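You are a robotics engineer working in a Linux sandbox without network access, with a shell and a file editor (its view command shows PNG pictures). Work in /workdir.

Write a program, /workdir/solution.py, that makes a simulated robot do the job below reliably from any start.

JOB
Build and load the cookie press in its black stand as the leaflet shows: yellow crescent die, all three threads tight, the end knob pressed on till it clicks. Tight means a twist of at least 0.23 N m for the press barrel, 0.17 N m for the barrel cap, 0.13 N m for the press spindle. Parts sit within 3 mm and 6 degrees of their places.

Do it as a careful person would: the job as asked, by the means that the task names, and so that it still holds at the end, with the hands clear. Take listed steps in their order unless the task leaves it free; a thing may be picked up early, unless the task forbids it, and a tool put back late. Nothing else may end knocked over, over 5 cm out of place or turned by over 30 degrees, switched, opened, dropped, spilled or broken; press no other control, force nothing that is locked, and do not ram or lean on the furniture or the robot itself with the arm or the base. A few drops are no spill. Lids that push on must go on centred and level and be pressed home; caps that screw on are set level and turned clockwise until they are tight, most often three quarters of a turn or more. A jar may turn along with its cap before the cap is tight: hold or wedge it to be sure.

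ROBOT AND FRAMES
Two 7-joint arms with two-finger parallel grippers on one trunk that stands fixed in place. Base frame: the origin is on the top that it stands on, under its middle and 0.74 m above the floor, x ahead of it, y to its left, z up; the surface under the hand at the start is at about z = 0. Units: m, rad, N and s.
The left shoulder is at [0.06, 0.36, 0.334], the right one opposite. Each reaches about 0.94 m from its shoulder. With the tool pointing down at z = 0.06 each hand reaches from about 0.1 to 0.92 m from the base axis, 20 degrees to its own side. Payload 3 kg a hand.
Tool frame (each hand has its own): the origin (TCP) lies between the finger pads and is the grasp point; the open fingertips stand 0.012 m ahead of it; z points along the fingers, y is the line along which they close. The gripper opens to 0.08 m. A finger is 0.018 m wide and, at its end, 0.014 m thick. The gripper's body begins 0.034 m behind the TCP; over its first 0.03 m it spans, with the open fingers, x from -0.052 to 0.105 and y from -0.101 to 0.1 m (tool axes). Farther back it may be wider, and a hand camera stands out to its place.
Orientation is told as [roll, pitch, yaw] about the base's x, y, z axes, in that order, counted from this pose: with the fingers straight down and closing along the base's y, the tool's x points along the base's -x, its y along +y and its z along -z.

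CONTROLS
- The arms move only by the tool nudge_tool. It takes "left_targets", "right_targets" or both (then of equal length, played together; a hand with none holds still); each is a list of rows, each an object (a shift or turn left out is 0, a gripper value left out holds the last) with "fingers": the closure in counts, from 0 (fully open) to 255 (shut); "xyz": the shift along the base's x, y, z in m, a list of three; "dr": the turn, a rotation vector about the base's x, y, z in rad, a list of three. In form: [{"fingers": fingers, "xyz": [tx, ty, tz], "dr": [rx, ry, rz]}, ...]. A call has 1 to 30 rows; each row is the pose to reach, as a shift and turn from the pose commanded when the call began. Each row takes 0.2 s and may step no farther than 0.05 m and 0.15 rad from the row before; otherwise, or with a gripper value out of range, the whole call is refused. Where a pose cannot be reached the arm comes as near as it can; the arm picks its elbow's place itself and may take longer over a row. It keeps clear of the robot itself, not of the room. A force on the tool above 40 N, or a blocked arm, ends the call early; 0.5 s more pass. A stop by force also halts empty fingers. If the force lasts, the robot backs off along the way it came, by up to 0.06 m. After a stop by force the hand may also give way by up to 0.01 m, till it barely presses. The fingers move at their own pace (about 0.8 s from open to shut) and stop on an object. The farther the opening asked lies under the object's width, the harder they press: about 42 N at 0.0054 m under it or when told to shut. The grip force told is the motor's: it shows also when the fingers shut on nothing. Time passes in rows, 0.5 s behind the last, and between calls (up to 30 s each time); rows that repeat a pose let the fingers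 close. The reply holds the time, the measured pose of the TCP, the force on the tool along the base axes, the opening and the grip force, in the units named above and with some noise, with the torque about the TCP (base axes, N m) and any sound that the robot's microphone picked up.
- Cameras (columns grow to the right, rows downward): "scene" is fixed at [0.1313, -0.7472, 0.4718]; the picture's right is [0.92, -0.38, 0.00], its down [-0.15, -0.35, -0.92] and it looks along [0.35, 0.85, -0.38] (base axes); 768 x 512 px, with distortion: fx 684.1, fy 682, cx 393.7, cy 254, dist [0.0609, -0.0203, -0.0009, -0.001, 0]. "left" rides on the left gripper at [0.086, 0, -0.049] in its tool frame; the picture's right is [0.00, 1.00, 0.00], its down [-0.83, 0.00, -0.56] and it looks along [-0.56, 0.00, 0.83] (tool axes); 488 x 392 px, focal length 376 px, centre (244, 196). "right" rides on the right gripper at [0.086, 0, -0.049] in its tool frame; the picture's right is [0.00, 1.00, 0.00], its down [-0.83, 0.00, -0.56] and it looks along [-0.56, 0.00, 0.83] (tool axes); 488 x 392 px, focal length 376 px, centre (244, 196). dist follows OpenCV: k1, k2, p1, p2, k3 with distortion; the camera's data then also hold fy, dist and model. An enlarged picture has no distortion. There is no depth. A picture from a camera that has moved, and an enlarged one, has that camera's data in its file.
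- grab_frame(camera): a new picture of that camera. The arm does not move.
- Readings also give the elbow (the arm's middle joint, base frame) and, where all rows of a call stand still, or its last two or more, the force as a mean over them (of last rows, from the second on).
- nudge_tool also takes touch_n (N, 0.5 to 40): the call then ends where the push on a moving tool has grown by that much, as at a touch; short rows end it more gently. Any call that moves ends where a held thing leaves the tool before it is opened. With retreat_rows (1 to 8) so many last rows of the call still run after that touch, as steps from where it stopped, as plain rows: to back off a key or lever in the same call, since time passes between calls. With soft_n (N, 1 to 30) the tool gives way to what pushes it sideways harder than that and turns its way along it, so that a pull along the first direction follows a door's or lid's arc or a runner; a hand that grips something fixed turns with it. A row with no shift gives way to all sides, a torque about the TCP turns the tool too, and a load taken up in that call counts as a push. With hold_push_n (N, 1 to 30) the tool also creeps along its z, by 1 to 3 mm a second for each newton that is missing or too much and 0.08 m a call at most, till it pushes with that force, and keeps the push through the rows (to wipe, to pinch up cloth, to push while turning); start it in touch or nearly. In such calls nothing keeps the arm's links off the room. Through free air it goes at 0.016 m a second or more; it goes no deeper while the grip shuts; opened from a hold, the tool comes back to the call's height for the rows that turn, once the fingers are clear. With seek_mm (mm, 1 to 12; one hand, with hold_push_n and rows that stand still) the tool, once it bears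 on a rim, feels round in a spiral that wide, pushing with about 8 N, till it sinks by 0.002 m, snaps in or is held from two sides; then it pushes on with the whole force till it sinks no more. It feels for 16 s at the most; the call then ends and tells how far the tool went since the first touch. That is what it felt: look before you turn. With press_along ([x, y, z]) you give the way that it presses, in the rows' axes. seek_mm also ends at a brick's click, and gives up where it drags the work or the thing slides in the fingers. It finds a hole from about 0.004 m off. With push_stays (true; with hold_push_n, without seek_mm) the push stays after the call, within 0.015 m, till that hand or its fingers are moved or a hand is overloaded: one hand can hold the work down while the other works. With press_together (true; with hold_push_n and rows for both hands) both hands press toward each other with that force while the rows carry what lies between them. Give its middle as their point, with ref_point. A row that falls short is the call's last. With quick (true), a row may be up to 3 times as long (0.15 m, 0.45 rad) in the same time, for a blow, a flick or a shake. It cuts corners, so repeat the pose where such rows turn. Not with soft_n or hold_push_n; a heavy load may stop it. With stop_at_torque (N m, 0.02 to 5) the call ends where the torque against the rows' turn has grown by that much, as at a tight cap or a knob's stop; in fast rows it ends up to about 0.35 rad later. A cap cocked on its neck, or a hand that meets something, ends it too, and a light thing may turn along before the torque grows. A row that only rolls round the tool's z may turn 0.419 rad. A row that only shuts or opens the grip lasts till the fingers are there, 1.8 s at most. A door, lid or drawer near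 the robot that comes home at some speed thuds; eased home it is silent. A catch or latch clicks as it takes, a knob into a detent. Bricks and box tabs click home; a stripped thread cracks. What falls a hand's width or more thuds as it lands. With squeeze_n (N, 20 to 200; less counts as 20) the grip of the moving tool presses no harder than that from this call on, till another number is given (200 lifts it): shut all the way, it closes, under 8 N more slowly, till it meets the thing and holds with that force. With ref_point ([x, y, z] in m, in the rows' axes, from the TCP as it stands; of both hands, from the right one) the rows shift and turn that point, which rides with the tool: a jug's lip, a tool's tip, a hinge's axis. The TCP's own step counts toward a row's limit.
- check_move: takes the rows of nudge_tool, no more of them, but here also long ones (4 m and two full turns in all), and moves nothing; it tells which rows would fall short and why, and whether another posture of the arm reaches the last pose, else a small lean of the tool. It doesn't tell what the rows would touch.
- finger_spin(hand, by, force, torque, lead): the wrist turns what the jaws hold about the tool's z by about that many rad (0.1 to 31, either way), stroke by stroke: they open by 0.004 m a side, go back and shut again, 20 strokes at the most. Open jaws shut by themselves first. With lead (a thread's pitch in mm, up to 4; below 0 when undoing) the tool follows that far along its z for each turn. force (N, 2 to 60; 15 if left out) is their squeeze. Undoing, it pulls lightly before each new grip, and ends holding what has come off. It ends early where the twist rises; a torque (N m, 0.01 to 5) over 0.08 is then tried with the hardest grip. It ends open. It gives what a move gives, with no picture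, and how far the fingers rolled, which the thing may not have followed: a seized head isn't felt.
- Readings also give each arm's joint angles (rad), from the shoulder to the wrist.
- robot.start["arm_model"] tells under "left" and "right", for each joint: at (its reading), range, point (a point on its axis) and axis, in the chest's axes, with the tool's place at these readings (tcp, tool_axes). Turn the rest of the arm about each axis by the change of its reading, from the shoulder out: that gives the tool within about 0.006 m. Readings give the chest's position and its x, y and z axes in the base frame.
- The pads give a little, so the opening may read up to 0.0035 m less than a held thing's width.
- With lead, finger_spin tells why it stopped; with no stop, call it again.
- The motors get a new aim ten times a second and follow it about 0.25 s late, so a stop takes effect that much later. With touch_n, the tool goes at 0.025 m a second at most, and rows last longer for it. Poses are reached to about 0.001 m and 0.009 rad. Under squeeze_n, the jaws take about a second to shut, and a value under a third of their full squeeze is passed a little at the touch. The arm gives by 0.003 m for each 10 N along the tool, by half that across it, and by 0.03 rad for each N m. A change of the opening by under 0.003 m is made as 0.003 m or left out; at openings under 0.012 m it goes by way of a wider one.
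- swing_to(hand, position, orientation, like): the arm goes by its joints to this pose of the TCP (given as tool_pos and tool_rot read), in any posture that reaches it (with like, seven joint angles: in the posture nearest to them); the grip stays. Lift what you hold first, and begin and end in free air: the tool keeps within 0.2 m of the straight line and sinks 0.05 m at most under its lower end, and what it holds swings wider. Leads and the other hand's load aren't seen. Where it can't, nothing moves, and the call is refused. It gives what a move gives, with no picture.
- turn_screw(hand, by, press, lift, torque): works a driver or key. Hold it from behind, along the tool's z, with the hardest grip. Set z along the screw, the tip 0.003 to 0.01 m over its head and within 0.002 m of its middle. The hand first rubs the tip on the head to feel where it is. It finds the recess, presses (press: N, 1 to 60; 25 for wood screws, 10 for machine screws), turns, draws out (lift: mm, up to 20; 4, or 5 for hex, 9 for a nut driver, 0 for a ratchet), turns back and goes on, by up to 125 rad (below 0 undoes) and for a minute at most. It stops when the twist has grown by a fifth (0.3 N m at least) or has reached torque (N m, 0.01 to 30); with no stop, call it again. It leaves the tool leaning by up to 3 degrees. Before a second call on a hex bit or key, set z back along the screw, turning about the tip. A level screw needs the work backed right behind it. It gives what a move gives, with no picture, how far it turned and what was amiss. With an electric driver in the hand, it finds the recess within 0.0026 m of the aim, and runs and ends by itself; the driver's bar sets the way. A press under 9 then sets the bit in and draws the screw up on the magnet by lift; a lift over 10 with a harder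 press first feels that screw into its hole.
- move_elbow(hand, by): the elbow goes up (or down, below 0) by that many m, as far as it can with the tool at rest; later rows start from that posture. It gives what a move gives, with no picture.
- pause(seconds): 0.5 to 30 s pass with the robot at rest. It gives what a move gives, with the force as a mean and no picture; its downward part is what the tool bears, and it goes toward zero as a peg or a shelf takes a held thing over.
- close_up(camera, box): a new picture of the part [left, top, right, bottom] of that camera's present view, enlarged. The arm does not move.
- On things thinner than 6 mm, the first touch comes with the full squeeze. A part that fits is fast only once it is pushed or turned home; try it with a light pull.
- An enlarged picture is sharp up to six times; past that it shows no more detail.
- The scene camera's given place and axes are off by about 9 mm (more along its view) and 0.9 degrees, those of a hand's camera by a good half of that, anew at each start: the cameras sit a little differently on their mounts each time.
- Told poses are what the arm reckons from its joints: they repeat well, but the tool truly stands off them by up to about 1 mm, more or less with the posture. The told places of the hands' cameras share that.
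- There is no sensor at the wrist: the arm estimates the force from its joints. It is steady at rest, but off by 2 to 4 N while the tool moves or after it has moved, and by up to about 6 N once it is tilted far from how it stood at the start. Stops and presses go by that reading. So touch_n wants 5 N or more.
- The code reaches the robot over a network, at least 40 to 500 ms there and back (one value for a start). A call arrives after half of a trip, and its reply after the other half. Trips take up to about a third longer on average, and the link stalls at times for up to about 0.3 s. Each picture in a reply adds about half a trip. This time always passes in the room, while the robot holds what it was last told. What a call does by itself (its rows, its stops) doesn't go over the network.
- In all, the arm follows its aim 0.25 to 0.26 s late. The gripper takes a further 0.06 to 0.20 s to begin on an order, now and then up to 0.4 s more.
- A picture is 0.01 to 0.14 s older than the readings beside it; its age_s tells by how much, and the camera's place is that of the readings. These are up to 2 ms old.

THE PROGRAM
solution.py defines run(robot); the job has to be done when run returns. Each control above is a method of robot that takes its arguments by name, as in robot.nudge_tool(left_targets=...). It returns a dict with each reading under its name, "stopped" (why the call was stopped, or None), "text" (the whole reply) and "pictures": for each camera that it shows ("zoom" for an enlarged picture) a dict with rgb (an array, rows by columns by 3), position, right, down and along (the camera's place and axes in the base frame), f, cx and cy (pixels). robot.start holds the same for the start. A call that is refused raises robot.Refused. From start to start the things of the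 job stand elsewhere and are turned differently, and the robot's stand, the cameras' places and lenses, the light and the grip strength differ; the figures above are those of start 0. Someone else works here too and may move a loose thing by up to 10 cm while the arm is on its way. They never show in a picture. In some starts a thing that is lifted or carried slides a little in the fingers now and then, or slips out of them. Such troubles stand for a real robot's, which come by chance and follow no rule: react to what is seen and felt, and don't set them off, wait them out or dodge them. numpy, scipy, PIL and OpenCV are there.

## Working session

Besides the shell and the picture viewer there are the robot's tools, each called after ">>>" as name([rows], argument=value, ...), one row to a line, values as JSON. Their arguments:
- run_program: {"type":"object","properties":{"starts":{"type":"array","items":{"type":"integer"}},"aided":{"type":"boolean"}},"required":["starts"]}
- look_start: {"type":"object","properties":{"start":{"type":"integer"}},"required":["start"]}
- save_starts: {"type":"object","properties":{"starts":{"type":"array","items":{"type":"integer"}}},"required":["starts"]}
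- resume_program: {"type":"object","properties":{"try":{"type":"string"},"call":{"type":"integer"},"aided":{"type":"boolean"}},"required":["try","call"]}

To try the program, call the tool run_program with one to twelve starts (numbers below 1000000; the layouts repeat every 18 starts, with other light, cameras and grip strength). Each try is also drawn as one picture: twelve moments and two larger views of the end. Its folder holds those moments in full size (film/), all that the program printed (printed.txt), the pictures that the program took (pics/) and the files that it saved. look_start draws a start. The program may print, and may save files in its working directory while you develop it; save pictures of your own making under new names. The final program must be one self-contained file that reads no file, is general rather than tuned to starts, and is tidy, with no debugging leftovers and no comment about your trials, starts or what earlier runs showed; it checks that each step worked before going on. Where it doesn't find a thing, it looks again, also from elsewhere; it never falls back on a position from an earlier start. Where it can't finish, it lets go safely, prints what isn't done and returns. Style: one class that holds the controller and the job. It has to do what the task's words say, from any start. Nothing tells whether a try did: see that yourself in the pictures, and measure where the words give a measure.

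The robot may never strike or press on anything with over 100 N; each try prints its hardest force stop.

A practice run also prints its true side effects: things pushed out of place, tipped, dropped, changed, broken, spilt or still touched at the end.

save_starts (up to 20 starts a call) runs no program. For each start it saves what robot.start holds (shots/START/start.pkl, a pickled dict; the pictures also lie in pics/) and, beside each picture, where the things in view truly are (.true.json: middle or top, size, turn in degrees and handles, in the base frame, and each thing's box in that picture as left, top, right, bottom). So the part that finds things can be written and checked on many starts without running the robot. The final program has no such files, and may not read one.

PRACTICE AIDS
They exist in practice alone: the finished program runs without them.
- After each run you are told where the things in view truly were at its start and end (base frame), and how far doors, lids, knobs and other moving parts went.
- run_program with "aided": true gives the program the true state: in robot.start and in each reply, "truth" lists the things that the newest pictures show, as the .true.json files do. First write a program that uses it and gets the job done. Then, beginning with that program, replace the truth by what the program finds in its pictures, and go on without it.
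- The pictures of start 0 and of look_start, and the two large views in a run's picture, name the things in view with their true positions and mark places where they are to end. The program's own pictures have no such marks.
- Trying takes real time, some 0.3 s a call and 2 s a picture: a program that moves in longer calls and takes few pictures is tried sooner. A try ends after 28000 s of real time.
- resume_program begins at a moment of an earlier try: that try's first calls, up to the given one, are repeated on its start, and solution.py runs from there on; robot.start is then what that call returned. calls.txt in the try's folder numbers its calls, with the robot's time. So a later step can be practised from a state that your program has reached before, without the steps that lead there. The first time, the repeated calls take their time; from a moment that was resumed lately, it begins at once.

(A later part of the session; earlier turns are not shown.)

```bash
cd /workdir; cat dev/src/00_head.py dev/src/05_const.py dev/src/10_geom.py dev/src/20_motion.py
```

```text
"""Builds and loads the cookie press in its stand.

The hand cameras are calibrated on the screws of the stand and map the table. Each part is
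then found by fitting its shape to the edges in the pictures, stood upright if need be, taken
from above and set on the press by touch. Poses are 4x4 matrices in the base frame.
"""
import contextlib
import functools
import itertools

import cv2
import numpy as np
from scipy import ndimage
from scipy.linalg import block_diag
from scipy.optimize import least_squares
from scipy.spatial.transform import Rotation

SIDE = {'left': 1, 'right': -1}
DOWN = np.diag([-1., 1., -1., 1.])  # the tool with its fingers straight down
LENS = np.array([.086, 0, -.049])  # the hand camera in the tool frame
LENS_LEAN = .598  # the angle between the fingers and that camera's line of sight
EYE = np.array([[0, -np.cos(LENS_LEAN), -np.sin(LENS_LEAN), 0], [1, 0, 0, 0],
                [0, -np.sin(LENS_LEAN), np.cos(LENS_LEAN), 0], [0, 0, 0, 1]])  # its axes
VIEW, FOCAL = np.array([488, 392]), 376  # its picture's size and focal length in pixels
FULL_OPENING = .08
FADE = [.6]
SCREWS = np.array([(x, y, .0075) for x in (.035, -.035) for y in (.035, -.035)])  # on the stand

# A part's frame lies in the middle of its underside, with z up as it sits in the press.
# solid, holes: its prisms, each (bottom, top, half width, sides); 0 sides mean round, a box has two half widths.
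# tilts: the ways in which it may rest. grips: where on its axis to take it, and its width there; best first.
# slant: how far off its axis the fingers may point when it goes into the press.
# entry, rest, seat: its height as it meets the press, when it has gone in, and when it is home.
# A part without a rest goes in farther than the fingers can follow, and is let go over the rim.
# sunk: lower down in the press, none of it shows clearly.
# twist: the torque to which it is tightened.
PARTS = {
    'ring': dict(solid=[(.0007, .0198, .0277, 6)], holes=[(.0007, .0033, .0168, 0), (.0033, .0198, .0243, 0)],
                 colour='red', tilts=(0, .35, 1.57, 2.8, 3.14), grips=[(.014, .0555), (.01, .0555)],
                 slant=.3, entry=.012, rest=.006, seat=.006),
    'die': dict(solid=[(0, .004, .022, 0)], holes=[], reversible=True,
                colour='yellow', tilts=(0, .35), grips=[(.0025, .044)],
                slant=.3, entry=.026, seat=.009),
    'barrel': dict(solid=[(0, .094, .023, 0), (.017, .0267, .0262, 0)], holes=[(0, .094, .0215, 0)], clear=True,
                   colour='glass', tilts=(0, 1.63, 3.14),
                   grips=[(.073, .046), (.06, .046), (.047, .046), (.086, .046), (.022, .0524), (.006, .046)],
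                   slant=0, entry=.026, rest=.0195, seat=.013, sunk=.028, twist=.55),
    'dough': dict(solid=[(.001, .051, .017, 0)], holes=[], reversible=True, soft=True,
                  colour='yellow', tilts=(0, .3, 1.57), grips=[(.037, .0343), (.028, .0343)],
                  slant=.3, entry=.108, seat=.013, sunk=.058),
    'piston': dict(solid=[(.001, .011, .019, 0), (.011, .039, .0075, 0)], holes=[],
                   colour='pale', tilts=(0, .35, 1.95), grips=[(.032, .0145)],
                   slant=.3, entry=.108, seat=.065, sunk=.058),
    'cap': dict(solid=[(.0005, .0155, .028, 0), (.0155, .03, .011, 0)], holes=[(.0005, .012, .0235, 0), (.012, .03, .0063, 0)],
                colour='red', tilts=(0, .35, 1.57, 2.5, 3.14), grips=[(.011, .056), (.007, .056)],
                slant=0, entry=.107, rest=.103, seat=.096, twist=.42),
    'spindle': dict(solid=[(0, .076, .005, 0), (.076, .085, .0112, 0), (.085, .099, .006, 6), (.099, .1085, .004, 0)], holes=[],
                    colour='steel', tilts=(0, 1.5), grips=[(.078, .0225)],
                    slant=1.6, entry=.126, rest=.114, seat=.105, twist=.3),
    'handle': dict(solid=[(.0005, .014, (.0445, .006), 4), (.0005, .014, .0142, 0)], holes=[(.0005, .014, .0063, 6)], reversible=True,
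                   colour='black', tilts=(0, .45, 1.57), grips=[(.007, .028), (.0115, .028)],
                   slant=.3, entry=.215, rest=.191, seat=.191),
    'knob': dict(solid=[(0, .013, .01, 0), (.005, .016, .008, 0)], holes=[(0, .002, .0043, 0)],
                 colour='red', tilts=(0, .5, 1.57, 3.14), grips=[(.009, .02), (.011, .02), (.005, .02)],
                 slant=1.4, entry=.215, rest=.2065, seat=.2055),
}
COLOURS = ['red', 'yellow', 'black', 'pale', 'steel', 'glass']
TRUNK = [(0, 1.2, .05, 0), (0, .1, (.07, .09), 4)]
ARM_BASE = [(0, .149, .097, 0), (0, .4, .068, 0)]
# The radii of the balls that cover an arm: shoulder, upper arm, forearm, wrist and hand.
ARM_RADII = np.array([.077, .077, .077, .075, .11, .1, .09, .08, .055, .062, .062, .065, .11])
STAND = [(0, .0075, (.042, .042), 4), (0, .012, .035, 0)]
HOLDER = [(0, .03, .013, 0)]  # the wooden one that the spindle stands in
BOARD = .008  # its thickness
LEAFLET = [(0, .31, (.09, .218), 4)]  # a leaning block that takes in a leaflet and its prop
LEAFLET_LEAN = .524
CELL, LEVEL = .002, .004  # the table's map: the width of its cells and the step between its levels
GRID_CORNER, GRID = np.array([-.06, -.7, 0]), (390, 800)
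TOPS = np.r_[BOARD:.05:.004, .05:.2:.012]  # the heights that the map tells apart for clutter
SURVEY = {  # where the cameras go to see the table: x, y, z and their lean
    'right': [(.36, -.4, .58, 0), (.24, -.32, .52, 0), (.18, -.24, .5, .5),
              (.36, -.16, .58, 0), (.24, -.08, .52, 0), (.28, 0, .6, .45)],
    'left': [(.36, .56, .58, 0), (.28, .48, .6, .45), (.24, .4, .52, 0),
             (.36, .32, .58, 0), (.18, .24, .5, .5), (.24, .16, .52, 0)],
}
PARKED = np.array([.1, -.3, -1, 2, -.3, 1.2, -.8])  # an arm's joints when it is out of the way
PLAY, TIGHT_PLAY = .014, .0075  # how much wider than a part the fingers open, as a rule and where room is short


def frame(place=(0, 0, 0), turn=(0, 0, 0)):
    """The pose at a place, turned by a rotation vector."""
    pose = np.eye(4)
    pose[:3, :3] = cv2.Rodrigues(np.array(turn, float))[0]
    pose[:3, 3] = place
    return pose


def rise(height):
    return frame((0, 0, height))


def spin(angle):
    return frame(turn=(0, 0, angle))


def pitch(angle):
    return frame(turn=(0, angle, 0))


def placed(pose, points):
    """Points of a pose's own frame (or of a stack of poses) in the frame outside it."""
    return points @ pose[..., :3, :3].swapaxes(-1, -2) + pose[..., None, :3, 3]


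def turn_between(start, goal):
    return Rotation.from_matrix(goal[..., :3, :3] @ start[..., :3, :3].swapaxes(-1, -2)).as_rotvec()


def joint_distance(out, beyond):
    """The signed distance from a prism of what lies so far out from its sides and beyond its ends."""
    return np.where((out > 0) & (beyond > 0), np.hypot(out, beyond), np.maximum(out, beyond))


def prism_distance(prism, points):
    """The signed distance of points from a prism, given in the prism's own frame."""
    bottom, top, across, sides = prism
    x, y = np.abs(points[..., 0]), np.abs(points[..., 1])
    if sides == 4:
        out = np.maximum(x - across[0], y - across[1])
    elif sides == 6:
        out = np.maximum(x, x / 2 + y * .866) - across
    else:
        out = np.hypot(x, y) - across
    return joint_distance(out, np.maximum(bottom - points[..., 2], points[..., 2] - top))


def distance(prisms, pose, points):
    """The signed distance of points from a body of prisms at a pose."""
    inside = (points - pose[:3, 3]) @ pose[:3, :3]
    return np.min([prism_distance(prism, inside) for prism in prisms], axis=0)


def finger_corners(opening):
    """Points on the edges of the two fingers in the tool frame."""
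    return np.array([[(x, side * (opening / 2 + y), z) for x in (-.009, 0, .009)
                      for z, thick in ((.012, .014), (0, .016), (-.012, .022), (-.024, .027))
                      for y in (0, thick)] for side in (-1, 1)])


def hand_balls(opening):
    """Balls (x, y, z, radius) in the tool frame that cover the hand and its camera."""
    fingers = np.pad(finger_corners(opening).reshape(-1, 3), ((0, 0), (0, 1)))
    palm = [(x, y, -.042, .011) for x in (-.014, .014) for y in np.linspace(-.095, .095, 9)]
    body = [(0, y, z, .03) for y in np.linspace(-.078, .078, 5) for z in (-.064, -.085)]
    rest = [(-.04, 0, -.064, .025), (.05, 0, -.078, .018), (.085, 0, -.067, .029),
            (0, 0, -.145, .068), (0, 0, -.207, .065)]
    return np.concatenate([fingers, palm, body, rest])


def tones(rgb):
    """A picture's brightness, red over green and green over blue, as logarithms."""
    return cv2.GaussianBlur(np.log(np.float32(rgb) + 8), (0, 0), .8) @ np.float32([[0, 1, 0], [1, -1, 0], [0, 1, -1]]).T


def view_pose(target, away, lean, yaw):
    """The tool pose whose camera looks at a target from so far away, leaning off the vertical."""
    tool = spin(yaw) @ pitch(LENS_LEAN - lean) @ DOWN
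    sight = np.array([np.sin(lean) * np.cos(yaw), np.sin(lean) * np.sin(yaw), -np.cos(lean)])
    return frame(target - away * sight - tool[:3, :3] @ LENS) @ tool


def prism_edges(prism, eye, spacing):
    """Points along the edges of a prism, and their directions. A round one has its outline from an eye."""
    bottom, top, across, sides = prism
    if sides == 4:
        corners = np.array([(1, 1), (-1, 1), (-1, -1), (1, -1)]) * across
    else:
        count = sides or int(2 * np.pi * across / spacing) + 4
        angles = (np.arange(count) + .5) * 2 * np.pi / count
        corners = np.c_[np.cos(angles), np.sin(angles)] * across / np.cos(np.pi / count)
    uprights = corners
    if not sides:
        angles = np.arctan2(eye[1], eye[0]) + np.arccos(across / max(np.hypot(*eye[:2]), across)) * np.array([-1, 1])
        uprights = np.c_[np.cos(angles), np.sin(angles)] * across
    starts = np.concatenate([np.c_[corners, np.full(len(corners), z)] for z in (bottom, top)]
                            + [np.c_[uprights, np.full(len(uprights), bottom)]])
    rim = np.c_[np.roll(corners, -1, 0) - corners, np.zeros(len(corners))]
    runs = np.concatenate([rim, rim, np.tile([0, 0, top - bottom], (len(uprights), 1))])
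    lengths = np.linalg.norm(runs, axis=1)
    counts = np.maximum(np.int32(lengths / spacing), 1)
    edge = np.repeat(np.arange(len(runs)), counts)
    along = (np.arange(len(edge)) - (np.cumsum(counts) - counts)[edge] + .5) / counts[edge]
    return starts[edge] + runs[edge] * along[:, None], (runs / lengths[:, None])[edge]


def visible_edges(shape, eye, spacing):
    """The points and directions of a shape's edges that an eye sees, all in the shape's frame."""
    edges = ([prism_edges(prism, eye, spacing) for prism in shape['solid']]
             + [prism_edges(hole, eye, spacing * min(hole[2] / .012, 1)) for hole in shape['holes']])
    points, directions = (np.concatenate(column) for column in zip(*edges))
    sight = (eye - points) / np.linalg.norm(eye - points, axis=1, keepdims=True)
    rays = points + sight * np.r_[0, .0005, .0015:.058:.0028][:, None, None]
    depth = depth_in(shape, rays)
    seen = ((depth.min(0) > -.0001) | shape.get('clear', False)) & (np.abs(depth[0]) < .0001)
    return points[seen], directions[seen]


def height_of(shape):
    return max(prism[1] for prism in shape['solid'])


def corners_of(prisms, spacing=.006):
    """Points on the edges of a body's prisms."""
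    return np.concatenate([prism_edges(prism, np.array([1., 0, 0]), spacing)[0] for prism in prisms])


def depth_in(shape, points):
    """The signed distance of points from a shape with its holes, in the shape's frame."""
    return np.max([distance(shape['solid'], np.eye(4), points)]
                  + [-prism_distance(hole, points) for hole in shape['holes']], axis=0)


@functools.cache
def templates(name):
    """The ways in which a part may rest: poses over the origin, and the map's entries that speak for each.

    An entry is a layer of the map, a level and a shift in cells. There are three sets for each pose:
    the edges, the part's own colour, and the surroundings, which should not have that colour.
    """
    shape = PARTS[name]
    corners = corners_of(shape['solid'])
    spacing = len(corners) * .006 / 110
    cloud = np.random.default_rng(0).uniform(corners.min(0), corners.max(0), (4000, 3))
    inner = cloud[depth_in(dict(shape, holes=[]) if name == 'barrel' else shape, cloud) < -.0006][:30]
    colour = 4 + COLOURS.index(shape['colour'])
    found = []
    for tilt in shape['tilts']:
        tipped = frame(turn=(tilt, 0, 0)) @ spin(np.pi / 6 * (shape['solid'][0][3] == 6)) @ rise(-height_of(shape) / 2)
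        tipped = rise(-placed(tipped, corners)[:, 2].min()) @ tipped
        points, directions = visible_edges(shape, (np.array([0, 0, 3]) - tipped[:3, 3]) @ tipped[:3, :3], spacing)
        points, directions = placed(tipped, points), directions @ tipped[:3, :3].T
        points, directions = (column[np.abs(directions[:, 2]) < .8] for column in (points, directions))
        normals = np.cross(directions, (0, 0, 1))
        beside = np.r_[points + .006 * normals, points - .006 * normals]
        plumb = beside + np.arange(-.11, .11, .003)[:, None, None] * (0, 0, 1)
        outer = beside[distance(shape['solid'], tipped, plumb).min(0) > .003]
        alike = np.sin(tilt) < .1 and not shape['solid'][0][3]
        for yaw in np.linspace(0, 2 * np.pi, 1 if alike else int(800 * np.abs(points[:, :2]).max()) + 4, endpoint=False):
            layers = np.round((np.arctan2(normals[:, 1], normals[:, 0]) + yaw) * 4 / np.pi) % 4
            sets = []
            for layer, places in ((layers, points), (colour, placed(tipped, inner)), (-1, outer[::len(outer) // 24 + 1])):
                cells = np.round(placed(spin(yaw), places)[:, (2, 0, 1)] / (LEVEL, CELL, CELL))
                sets.append(np.int32(np.c_[np.broadcast_to(layer, len(cells)), cells]))
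            found.append((spin(yaw) @ tipped, sets))
    return found


def middle_of(name, pose):
    return placed(pose, np.array([[0, 0, height_of(PARTS[name]) / 2]]))[0]


def underside_of(name, pose):
    return placed(pose, corners_of(PARTS[name]['solid']))[:, 2].min()


def tilt_of(pose):
    return np.arccos(np.clip(pose[..., 2, 2], -1, 1))


def reversed_pose(name, pose):
    """A part's pose, turned end for end about its middle."""
    return pose @ rise(height_of(PARTS[name])) @ frame(turn=(np.pi, 0, 0))


def part_balls(name, grip):
    """Balls in the tool frame on the edges of a part that is held at a pose."""
    return np.pad(placed(grip, corners_of(PARTS[name]['solid'], .015)), ((0, 0), (0, 1)))


def yaw_of(pose):
    return np.arctan2(pose[1, 0], pose[0, 0])


def centred(name, grip):
    """A part's pose in the tool once the fingers have closed on it: its axis lies midway between them."""
    axis = grip[:3, 2] * (1, 0, 1)
    grip = frame(turn=np.cross(grip[:3, 2], axis / np.linalg.norm(axis))) @ grip
    return frame((0, -grip[1, 3], 0)) @ grip


class CookiePress:
    """The controller of both arms, and the job."""

    def __init__(self, robot):
        self.robot = robot
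        self.now = robot.start
        self.chest = np.array(robot.start['chest position'])
        self.arm = {hand: {key: np.array(value, float) for key, value in model.items()}
                    for hand, model in robot.start['arm_model'].items()}
        for arm in self.arm.values():
            arm['range'][5, 0] = .25  # folded farther, the hand would come too near the forearm
        self.offsets = {hand: np.zeros(7) for hand in SIDE}  # how far the joints truly stand off their readings
        self.mount = {hand: np.eye(4) for hand in SIDE}  # corrections of the cameras' told poses on the hands
        self.fixtures = [(TRUNK, np.eye(4))] + [(ARM_BASE, frame((*arm['point'][0, :2], 0)))
                                                for arm in self.arm.values()]
        self.wall = max(.54, *(self.tool(hand)[0, 3] for hand in SIDE)) + .07  # no hand goes farther ahead
        self.white = None  # each camera's colour cast
        self.stand = None
        self.leaflets = []  # the poses of their feet
        self.first_chart = None  # the layers of the table's map as they were at the start
        self.clutter = None  # for each cell of the map and each height, how far off the nearest clutter is
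        self.spots = []  # free, level places
        self.where = {}  # the pose of each part that stands somewhere
        self.done = []  # the parts that are home
        self.held = None  # the hand that holds a part, the part's name and its pose in the tool
        self.width = None  # that of the held part between the fingers
        self.fastened = False  # whether the part in work was felt to tighten or heard to click
        self.tried = []  # the tool's poses as it took, pushed or put down that part
        self.misses = 0  # how many grasps in a row ran into something
        self.surveys = 0  # how often the table has been looked over

    # Readings and plain moves

    def call(self, control, **arguments):
        self.now = getattr(self.robot, control)(**arguments)
        return self.now

    def joints(self, hand):
        return np.array(self.now[hand + '_joint angles'])

    def tool(self, hand):
        turn = Rotation.from_euler('xyz', self.now[hand + '_tool_rot']).as_rotvec()
        return self.correction(hand, self.joints(hand)[None])[0] @ frame(self.now[hand + '_tool_pos'], turn) @ DOWN

    def glide(self, hand, goal, step=.015, **options):
        """Moves the tool straight to a pose. Returns why it was stopped, if it was."""
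        start = self.tool(hand)
        shift, turn = goal[:3, 3] - start[:3, 3], turn_between(start, goal)
        count = int(np.clip(max(np.linalg.norm(shift) / step, np.linalg.norm(turn) / .1) + 1, 1, 30))
        rows = [{'xyz': list(shift * part), 'dr': list(turn * part)}
                for part in np.arange(1, count + 1) / count]
        return self.call('nudge_tool', **{hand + '_targets': rows}, **options)['stopped']

    def settle(self, hand, goal):
        """Moves the tool through free air to a pose, and takes up what it falls short by."""
        for _ in range(3):
            stopped = self.glide(hand, goal)
            tool = self.tool(hand)
            miss = max(np.linalg.norm((goal - tool)[:3, 3]), .08 * np.linalg.norm(turn_between(tool, goal)))
            if stopped or miss < .0008:
                break
        if stopped or miss > .003:
            raise RuntimeError(f'the {hand} hand did not get to its place: {stopped or "it fell short"}')

    def open_to(self, hand, opening, **options):
        counts = int(round(255 * (1 - np.clip(opening / FULL_OPENING, 0, 1))))
        self.call('nudge_tool', **{hand + '_targets': [{'fingers': counts}] * 3}, **options)

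    # Kinematics and free space

    def forward(self, hand, joints):
        """The tool's poses, and the points and axes of the joints, for rows of joint angles."""
        arm = self.arm[hand]
        link = np.tile(frame(self.chest), (len(joints), 1, 1))
        points, axes = [], []
        for angles, point, axis in zip((joints + self.offsets[hand] - arm['at']).T, arm['point'], arm['axis']):
            points.append(placed(link, point[None])[:, 0])
            axes.append(link[:, :3, :3] @ axis)
            link[:, :3, :3] = link[:, :3, :3] @ Rotation.from_rotvec(np.outer(angles, axis)).as_matrix()
            link[:, :3, 3] = points[-1] - link[:, :3, :3] @ point
        tool = frame(arm['tcp'], Rotation.from_matrix(arm['tool_axes'].T).as_rotvec())
        return link @ tool, np.stack(points, 1), np.stack(axes, 1)

    def reckoned(self, hand, joints):
        """The tool's poses as the arm itself reckons them from rows of joint angles."""
        return self.forward(hand, joints - self.offsets[hand])[0]

    def correction(self, hand, joints):
        """What takes the poses that an arm tells to the true ones."""
        return self.forward(hand, joints)[0] @ np.linalg.inv(self.reckoned(hand, joints))

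    def inverse(self, hand, goals, joints, ease=.3):
        """Joint angles for tool poses, from first guesses, and a cost: inf where out of reach.

        With some ease, the elbow gives way to keep the joints off their stops.
        """
        (low, high), first = self.arm[hand]['range'].T, joints
        for left in range(40, -1, -1):
            tools, points, axes = self.forward(hand, joints)
            miss = np.c_[goals[:, :3, 3] - tools[:, :3, 3], .3 * turn_between(tools, goals)]
            rates = np.concatenate([np.cross(axes, tools[:, None, :3, 3] - points), .3 * axes], 2)
            grade = rates.swapaxes(1, 2) @ rates
            outward = (2 * joints - low - high) / (high - low)
            drift = -ease * (outward ** 7 + (joints - first) * [0, 0, .3, 0, 0, 0, 0]) * (left > 8)
            wanted = miss - np.einsum('nji,nj->ni', rates, drift)
            step = drift + (rates @ np.linalg.solve(grade + 3e-4 * np.eye(6), wanted[..., None]))[..., 0]
            step /= np.maximum(1, np.abs(step).max(1, keepdims=True) / .4)
            joints = np.clip(joints + step, low + .04, high - .04)
        slack = np.minimum(joints - low, high - joints)
        stiffest = np.sqrt(np.abs(np.linalg.eigvalsh(grade)[:, 0]))
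        cost = (np.maximum(0, 1 - slack / .45).sum(1) * 3 + np.maximum(0, 1 - stiffest / .07) * 6
                + .4 * np.abs(joints[:, 2]) + .3 * np.abs(joints[:, 4]))
        return joints, np.where(np.linalg.norm(miss, axis=1) < .001, cost, np.inf)

    def gap(self, points, without=()):
        """How far points are from the nearest thing, leaving out the parts named."""
        bodies = self.fixtures + [(PARTS[name]['solid'], pose) for name, pose in self.where.items()
                                  if name not in without]
        gaps = [distance(prisms, pose, points) for prisms, pose in bodies]
        gaps += [points[..., 2], self.wall - points[..., 0]]
        if self.clutter is None:  # nothing is known of the table yet, so keep well above it
            gaps.append(points[..., 2] - np.clip(points[..., 0] - .26, .13, .28))
        else:
            cells = np.clip(np.int32((points - GRID_CORNER)[..., :2] / CELL + .5), 0, np.array(GRID) - 1)
            gaps.append(joint_distance(self.clutter[cells[..., 0], cells[..., 1]], points[..., 2:] - TOPS).min(-1))
        return np.min(gaps, axis=0)

    def balls(self, hand):
        """The balls that cover a hand as it is now, with what it holds."""
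        balls = hand_balls(self.now[hand + '_opening'])
        if self.held and self.held[0] == hand:
            balls = np.r_[balls, part_balls(*self.held[1:])]
        return balls

    def hand_gap(self, tools, balls, without=()):
        return (self.gap(placed(tools, balls[:, :3]), without) - balls[:, 3]).min(-1)

    def arm_balls(self, hand, joints):
        """The middles of the balls that cover an arm, for rows of joint angles."""
        tools, points, axes = self.forward(hand, joints)
        shoulder, elbow, wrist = points[:, 1:2], points[:, 3:4], points[:, 4:5]
        return np.concatenate([shoulder + np.array([[-.07], [0], [.07]]) * axes[:, 1:2], (shoulder + elbow) / 2,
                               elbow + np.array([[0], [.2], [.4], [.55], [.75], [1]]) * (wrist - elbow),
                               wrist + .07 * axes[:, 5:6], placed(tools, np.array([[0, 0, -.215], [0, 0, -.07]]))], 1)

    def arm_gap(self, hand, joints, parked=True):
        """How much room the forearm and wrist have from the nearest thing, and the arm from the other arm."""
        other, = set(SIDE) - {hand}
        ours, radii = self.arm_balls(hand, joints)[:, 4:], ARM_RADII[4:]
        theirs = self.arm_balls(other, (PARKED if parked else self.joints(other))[None])
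        apart = np.linalg.norm(ours[:, :, None] - theirs, axis=-1) - radii[:, None] - ARM_RADII
        return np.minimum((self.gap(ours) - radii)[:, :-1].min(1), apart.min((1, 2)))

    def postures(self, hand, goals):
        """The best free posture for each tool pose, and its cost: inf where there is none."""
        goals, now, arm = np.array(goals), self.joints(hand), self.arm[hand]
        guesses = [now] + [[-.7 * elbow, .8, elbow, 2, -.8 * elbow, 1, roll]
                           for elbow in (-1.3, -.4, .4, 1.3) for roll in (-2.4, .8)]
        count, seeds = len(guesses), np.tile(guesses, (len(goals), 1, 1))
        wrists = placed(goals, np.array([[0, 0, -.2]]))[:, 0] - arm['point'][0]
        seeds[:, 1:, 0] += (np.arctan2(wrists[:, 1], wrists[:, 0]) * arm['axis'][0, 2])[:, None]
        joints, cost = self.inverse(hand, np.repeat(goals, count, 0), seeds.reshape(-1, 7))
        cost += np.abs(joints - now) @ [.4, .4, .3, .3, .3, .3, .15]
        room = self.arm_gap(hand, joints)
        cost += np.where(room < .01, np.inf, 150 * np.maximum(.03 - room, 0))
        best = cost.reshape(-1, count).argmin(1) + count * np.arange(len(goals))
        return joints[best], cost[best]

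    def route(self, hand, goal):
        """Postures between which the joints can go straight, from now to a goal; None if blocked."""
        ends, balls = np.array([self.joints(hand), goal]), self.balls(hand)
        tools = self.forward(hand, ends)[0]
        nodes = [ends]
        for shift in ((0, 0, .04), (0, 0, .09), (0, 0, .16), (0, 0, .26), (-.07, 0, .06)):
            shifted, cost = self.inverse(hand, frame(shift) @ tools, ends, ease=0)
            nodes.append(shifted[np.isfinite(cost)])
        over = [frame((.33, y * SIDE[hand], .38)) @ spin(yaw) @ DOWN for y in (0, .3) for yaw in (-1, 1)]
        high, cost = self.postures(hand, over)
        nodes = np.concatenate(nodes + [high[np.isfinite(cost)]])

        def room(path):
            """The room to spare in each posture, and where over the table the hand's balls are."""
            poses = self.forward(hand, path)[0]
            return (np.minimum(self.hand_gap(poses, balls) - .012, self.arm_gap(hand, path, parked=False)),
                    placed(poses, balls[::7, :3])[..., :2])

        room_at_ends, at_ends = room(ends)

        @functools.cache
        def free(a, b):
            spare, places = room(np.linspace(nodes[a], nodes[b], int(np.abs(nodes[b] - nodes[a]).max() / .025) + 4))
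            away = np.linalg.norm(places[:, None] - at_ends, axis=-1).max(-1)
            as_tight = room_at_ends - .001 + .3 * np.maximum(away - .05, 0)  # only near an end that is tight itself
            return (spare >= np.minimum(as_tight.min(1), 0)).all()

        ways = [(0, *via, 1) for count in range(4)
                for via in itertools.permutations(range(2, len(nodes)), count)]
        ways.sort(key=lambda way: np.linalg.norm(np.diff(nodes[list(way)], axis=0), axis=1).sum() + .5 * len(way))
        for way in ways:
            if all(free(a, b) for a, b in zip(way, way[1:])):
                return nodes[list(way[1:])]
        return None

    def swing(self, hand, joints):
        """Goes straight in the joints to a posture, in as many hops as keep the tool near a line."""
        path = np.linspace(self.joints(hand), joints, 11)
        tools = self.reckoned(hand, path)
        places = tools[:, :3, 3]
        strays = np.linalg.norm(places - np.linspace(places[0], places[-1], 11), axis=1).max()
        if strays > .15 or min(places[0, 2], places[-1, 2]) - places[:, 2].min() > .03:
            self.swing(hand, path[5])
            return self.swing(hand, joints)
        angles = Rotation.from_matrix((tools[-1] @ DOWN)[:3, :3]).as_euler('xyz')
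        stopped = self.call('swing_to', hand=hand, position=list(places[-1]), orientation=list(angles),
                            like=list(joints))['stopped']
        if stopped:
            raise RuntimeError(f'the {hand} arm was stopped on its way: {stopped}')

    def travel(self, hand, joints):
        """Takes an arm through free air to a posture. Tells whether there was a way."""
        way = self.route(hand, joints)
        if way is None:
            return False
        try:
            for posture in way:
                self.swing(hand, posture)
        except self.robot.Refused:
            return False
        return True

    def withdraw(self, hand):
        """Takes a hand 6 cm back along its fingers, or with a load straight up; the other way if that one is blocked."""
        tool, balls = self.tool(hand), hand_balls(self.now[hand + '_opening'])
        ways = [[tool @ rise(-far), rise(far) @ tool] for far in (.015, .03, .06)]
        room = self.hand_gap(np.array(ways), balls).min(0) - min(self.hand_gap(tool, balls), 0)
        way = int(bool(self.held))
        if room[way] < -.001:
            way = np.argmax(room)
        if room[way] > -.003 and 'left the tool' in (self.glide(hand, ways[-1][way], step=.008) or ''):
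            self.glide(hand, ways[-1][way], step=.008)  # with a light grip, that may be a false alarm

    def park(self, hand):
        """Takes an arm up and out to its own side, unless it is there."""
        if np.abs(self.joints(hand) - PARKED).max() > .25 and not self.travel(hand, PARKED):
            raise RuntimeError(f'the {hand} arm finds no way aside')

    def reach(self, goals, extra=0, hands=tuple(SIDE)):
        """Takes a hand to the cheapest tool pose that it can get to. Returns the hand and the pose's index, or None."""
        choices = []
        for hand in hands:
            free = np.flatnonzero(self.hand_gap(np.array(goals), self.balls(hand)) > .006)
            if len(free):
                joints, cost = self.postures(hand, np.array(goals)[free])
                choices += zip(cost + np.broadcast_to(extra, len(goals))[free], itertools.repeat(hand), free, joints)
        for cost, hand, index, joints in sorted(choices, key=lambda choice: choice[0])[:8]:
            if np.isfinite(cost):
                self.park(*set(SIDE) - {hand})
                if self.travel(hand, joints):
                    return hand, index
        return None
```

```bash
cd /workdir; cat dev/src/30_vision.py dev/src/35_fit.py
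```

```text
    # Pictures

    def picture(self, hand, target=None, size=None):
        """A picture of a hand's camera; with a target, enlarged to so wide a field round it."""
        if target is None:
            shot = self.robot.grab_frame(camera=hand)['pictures'][hand]
        else:
            x, y, depth = (target - placed(self.tool(hand), LENS[None])[0]) @ (self.tool(hand) @ EYE)[:3, :3]
            half = np.minimum(FOCAL * size / depth / 2 * VIEW / VIEW[1], VIEW / 2)
            middle = np.clip(VIEW / 2 + FOCAL * np.array([x, y]) / depth, half, VIEW - half)
            box = [int(round(edge)) for edge in (*(middle - half), *(middle + half))]
            shot = self.robot.close_up(camera=hand, box=box)['pictures']['zoom']
        axes = Rotation.from_matrix(np.c_[shot['right'], shot['down'], shot['along']]).as_rotvec()
        view = {'hand': hand, 'told': frame(shot['position'], axes), 'rgb': np.asarray(shot['rgb']),
                'lens': np.array([[shot['f'], 0, shot['cx'] - .5], [0, shot['f'], shot['cy'] - .5], [0, 0, 1]]),
                'joints': self.joints(hand)}
        self.aim(hand, [view])
        clear = np.ones(view['rgb'].shape[:2], np.uint8)
        for finger in placed(self.tool(hand), finger_corners(self.now[hand + '_opening'])):
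            cv2.fillConvexPoly(clear, cv2.convexHull(np.int32(self.project(view, finger))), 0)
        view['clear'] = cv2.erode(clear, np.ones((9, 9))) > 0
        view['contrast'] = np.float32(view['rgb'] @ np.array([[.33, .33, .33], [1, -1, 0], [0, 1, -1]]).T)
        view['contrast'][~view['clear']] = np.nan
        return view

    def balance(self, views):
        """Takes the hue that most of a survey shows, that of the table, for each camera's white."""
        self.white = {hand: np.median([tones(view['rgb'])[::8, ::8, 1:] for view in views if view['hand'] == hand],
                                      axis=(0, 1, 2)) for hand in SIDE}

    def sort_colours(self, view):
        """Notes where a view shows each colour, wood, and anything but wood or table."""
        tone = tones(view['rgb'])
        light, red, yellow = np.moveaxis(tone - (np.percentile(tone[..., 0], 75), *self.white[view['hand']]), 2, 0)
        warm, strength = red + yellow + .15 * light, np.hypot(red, yellow)
        black = (light < -.6) & (warm < -.12) & (strength < .25)
        view['wood'] = (yellow > .08) & (red > .4 * yellow) & (red < 1.2 * yellow)
        view['things'] = ~view['wood'] & ((warm < -.07) | (strength > .2))
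        view['colours'] = np.dstack([(red > .3) & (yellow < .6 * red),
                                     (yellow > .22) & (red > 0) & (red < .4 * yellow), black,
                                     (strength < .25) & (light > -.55), (strength < .14) & (warm < -.04) & ~black])

    def aim(self, hand, views):
        """Notes the true pose of a hand's camera in those of some views that it took."""
        own = [view for view in views if view['hand'] == hand]
        for view, correction in zip(own, self.correction(hand, np.reshape([view['joints'] for view in own], (-1, 7)))):
            view['camera'] = correction @ view['told'] @ self.mount[hand]

    def project(self, view, points):
        camera = view['camera']
        rays = (points - camera[:3, 3]) @ camera[:3, :3] @ view['lens'].T
        return rays[..., :2] / np.maximum(rays[..., 2:], 1e-6)

    def from_above(self, view, image, corner, cell, shape):
        """An image of a view, laid on a level grid (x down, y across) that starts at a corner."""
        camera = view['camera']
        onto = view['lens'] @ camera[:3, :3].T @ np.c_[(0, cell, 0), (cell, 0, 0), corner - camera[:3, 3]]
        return cv2.warpPerspective(image, onto, tuple(shape[::-1]), flags=cv2.INTER_LINEAR | cv2.WARP_INVERSE_MAP)

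    def match_stand(self, view, corner, cell, shape, half):
        """A view's brightness on a grid, and how well the stand's plate with its screws fits at each place."""
        offsets = np.abs(np.mgrid[-half:half + 1, -half:half + 1]) * cell
        plate = np.float32(offsets.max(0) > .042) + .7 * np.float32(np.hypot(*(offsets - SCREWS[0, 0])) < .004)
        grey = self.from_above(view, np.float32(view['rgb']).mean(2), corner, cell, shape)
        return grey, np.pad(cv2.matchTemplate(grey, plate, cv2.TM_CCOEFF_NORMED), half)

    def find_stand(self, views):
        corner = np.array([0, -.5, SCREWS[0, 2]])
        score = sum(np.maximum(self.match_stand(view, corner, .002, (300, 500), 24)[1] - .5, 0) for view in views)
        return np.r_[corner[:2] + .002 * np.array(ndimage.maximum_position(cv2.GaussianBlur(score, (0, 0), 3))), 0]

    def screw_heads(self, view, stand):
        """The screws of the stand that a view shows, as pairs of their number and their pixel."""
        cell, corner = .0003, stand + (-.069, -.069, SCREWS[0, 2])
        grey, score = self.match_stand(view, corner, cell, (460, 460), 132)
        middle = np.array(ndimage.maximum_position(score))
        heads = []
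        for number, screw in enumerate(SCREWS if score.max() > .4 else []):
            centre = middle + screw[:2] / cell
            patch = cv2.GaussianBlur(cv2.getRectSubPix(grey, (51, 51), centre[::-1].tolist()), (0, 0), 1)
            level = .65 * np.percentile(patch, 25) + .35 * np.median(patch[19:32, 19:32])
            labels, _ = ndimage.label(patch > level)
            head = ndimage.binary_fill_holes(labels == labels[25, 25])
            if labels[25, 25] and .0033 < np.sqrt(head.sum() / np.pi) * cell < .0046:
                place = corner + np.r_[(centre - 25 + ndimage.center_of_mass(head)) * cell, 0]
                heads.append((number, self.project(view, place)))
        return heads

    def fit_arms(self, views, stand):
        """Fits the stand's pose, the cameras' places on the hands and the joints' offsets to the screws in some views.

        Returns the stand's pose, or None if too few of the screws fit for either hand.
        """
        def misses(values):
            for hand, own in zip(SIDE, values[3:].reshape(2, -1).copy()):
                self.mount[hand], self.offsets[hand] = frame(own[:3], own[3:6]), own[6:]
                self.aim(hand, views)
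            screws = placed(frame((*values[:2], 0), (0, 0, values[2])), SCREWS)
            off = [(self.project(view, screws[number]) - pixel) / view['lens'][0, 0]
                   * np.linalg.norm(view['told'][:3, 3] - stand) for view, number, pixel in sightings]
            return np.r_[np.ravel(off), weights * values[3:]] * 1000

        weights = np.tile(np.repeat((.02, .005, .4), (3, 3, 7)), 2)  # they keep the corrections small
        values = np.r_[stand[:2], np.zeros(27)]
        for _ in range(3):  # the better the cameras are known, the more screws are found
            sightings = [(view, *head) for view in views for head in self.screw_heads(view, np.r_[values[:2], 0])]
            values = least_squares(misses, values, loss='soft_l1', f_scale=.2, x_scale=.001, ftol=1e-4).x
        good = [view['hand'] for (view, _, _), off in zip(sightings, misses(values).reshape(-1, 2)) if np.hypot(*off) < .7]
        return frame((*values[:2], 0), (0, 0, values[2])) if min(map(good.count, SIDE)) >= 16 else None

    # Fitting shapes to pictures

    def edge_matches(self, view, shape, pose, reach):
        """Looks across each visible edge of a shape, as far as reach, for an edge in a picture.

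        Returns the edges' points, the normals of the planes of sight on which they should lie,
        how far they are off these planes, and how distinct the edges found are.
        """
        eye = view['camera'][:3, 3]
        points, directions = visible_edges(shape, (eye - pose[:3, 3]) @ pose[:3, :3], .002)
        points, directions = placed(pose, points), directions @ pose[:3, :3].T
        if np.hypot(*(pose - self.stand)[:2, 3]) < .03:  # the press may hide some of it
            rays = points + (eye - points) * (.002 * np.arange(1, 14) ** 2)[:, None, None]
            seen = points[:, 2] > shape.get('sunk', -1)
            for other in set(self.done) - {'barrel'}:
                seen &= depth_in(PARTS[other], placed(np.linalg.inv(self.where[other]), rays)).min(0) > -.0005
            points, directions = points[seen], directions[seen]
        if not len(points):
            return points, points, np.zeros(0), np.zeros(0)
        normals = np.cross(directions, points - eye)
        normals /= np.linalg.norm(normals, axis=1, keepdims=True)
        pixel = np.linalg.norm(pose[:3, 3] - eye) / view['lens'][0, 0]
        step = max(pixel / 2, reach / 14)
        offsets = np.arange(-int(reach / step) - 5, int(reach / step) + 6) * step
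        lines = points[:, None] + normals[:, None] * offsets[:, None]
        pixels = np.float32([self.project(view, lines + directions[:, None] * side) for side in (-.0005, .0005)])
        profiles = sum(cv2.remap(view['contrast'], row, None, cv2.INTER_LINEAR, borderValue=[np.nan] * 4)
                       for row in pixels) / 2
        slopes = ndimage.gaussian_filter1d(profiles, max(.8 * pixel / step, .7), axis=1, order=1)
        shown = np.isfinite(slopes).all((1, 2))
        slopes = np.linalg.norm(slopes, axis=2) / (profiles[..., 0].mean(1, keepdims=True) + 40)
        slopes = np.nan_to_num(slopes) * max(2.5 * pixel / step, 2)
        middle = slopes[:, 1:-1]
        peaks = (middle >= slopes[:, :-2]) & (middle > slopes[:, 2:])
        worth = peaks * middle / (middle + .1) * np.exp(-(offsets[1:-1] / reach) ** 2)
        best = worth.argmax(1)
        before, peak, after = (slopes[np.arange(len(best)), best + shift] for shift in range(3))
        off = offsets[best + 1] + step * np.clip((after - before) / (4 * peak - 2 * before - 2 * after + 1e-9), -.5, .5)
        distinct = (worth.max(1) > 0) * peak ** 2 / (peak ** 2 + .04 ** 2)
        return points[shown], normals[shown], off[shown], distinct[shown]

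    def fit(self, shape, pose, views, reaches, slack=(.01,) * 3 + (.3,) * 3, about=None):
        """Moves a shape from a pose until its edges lie on those of some views, each of which may be a little off.

        The slack tells how far the pose may be off along and about the axes of the frame given,
        else those of the shape's middle. Returns the pose and how well each of its edge points was found.
        """
        about = pose @ rise(height_of(shape) / 2) if about is None else about
        slack = np.r_[slack, np.full(3 * len(views), .0003 if len(views) > 1 else 1e-6)]
        start, moved = pose, np.zeros(len(slack))
        for reach in reaches:
            matches = [self.edge_matches(view, shape, frame(shift) @ pose, reach)
                       for view, shift in zip(views, moved[6:].reshape(-1, 3))]
            points, normals, off, distinct = (np.concatenate(column) for column in zip(*matches))
            if len(points) < 12:
                return pose, np.zeros(1)
            rates = np.c_[normals @ about[:3, :3], np.cross(points - about[:3, 3], normals) @ about[:3, :3],
                          block_diag(*(match[1] for match in matches))]
            wanted, left = off + rates @ moved, off
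            for spread in reach * np.array([1, .6, .4, .3]):
                weights = distinct / (1 + (left / spread) ** 2) ** 2 / (3 * spread) ** 2
                moved = np.linalg.solve(rates.T * weights @ rates + np.diag(slack ** -2), rates.T * weights @ wanted)
                left = wanted - rates @ moved
            pose = about @ frame(moved[:3], moved[3:6]) @ np.linalg.inv(about) @ start
        return pose, distinct * np.exp(-(left / reaches[-1] * 2) ** 2)

    def believable(self, name, pose, views):
        """Tells whether a part can lie as a fit has it, and shows its colour there if that is a strong one."""
        shape = PARTS[name]
        if underside_of(name, pose) < -.005 or name == 'barrel' and self.on_press(name, pose) and abs(pose[2, 2]) < .8:
            return False
        if shape['colour'] not in ('red', 'yellow'):
            return True
        shown = [view['colours'][self.outline(view, [(shape['solid'], pose)], 0), COLOURS.index(shape['colour'])]
                 for view in views]
        return any(pixels.sum() > .15 * len(pixels) for pixels in shown)

    def best_fit(self, name, poses, views):
        """The pose of a part that close views bear out best, starting from each of some. None if there is none."""
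        shape, fits = PARTS[name], []
        for view in views:
            self.sort_colours(view)
        for _ in range(3):
            for start in poses:
                pose, found = self.fit(shape, start, views, (.006, .004, .003, .002, .0012, .0008))
                spare = found - (.28 if shape.get('clear') else .44)
                fits.append((max(spare.sum(), spare.mean()), pose))
            fits.sort(key=lambda fit: -fit[0])
            score, pose = next((fit for fit in fits if self.believable(name, fit[1], views)), (0, None))
            if pose is None:
                return None
            # The fit may have caught on the wrong edges, so it starts anew from all round the best so far.
            poses = [nudged for sign in (-1, 1) for nudged in (
                pose @ spin(.4 * sign), pose @ rise(.012 * sign), *(frame(shift) @ pose for shift in .007 * sign * np.eye(3)))]
        if score <= 0:
            return None
        return reversed_pose(name, pose) if shape.get('reversible') and pose[2, 2] < 0 else pose
```

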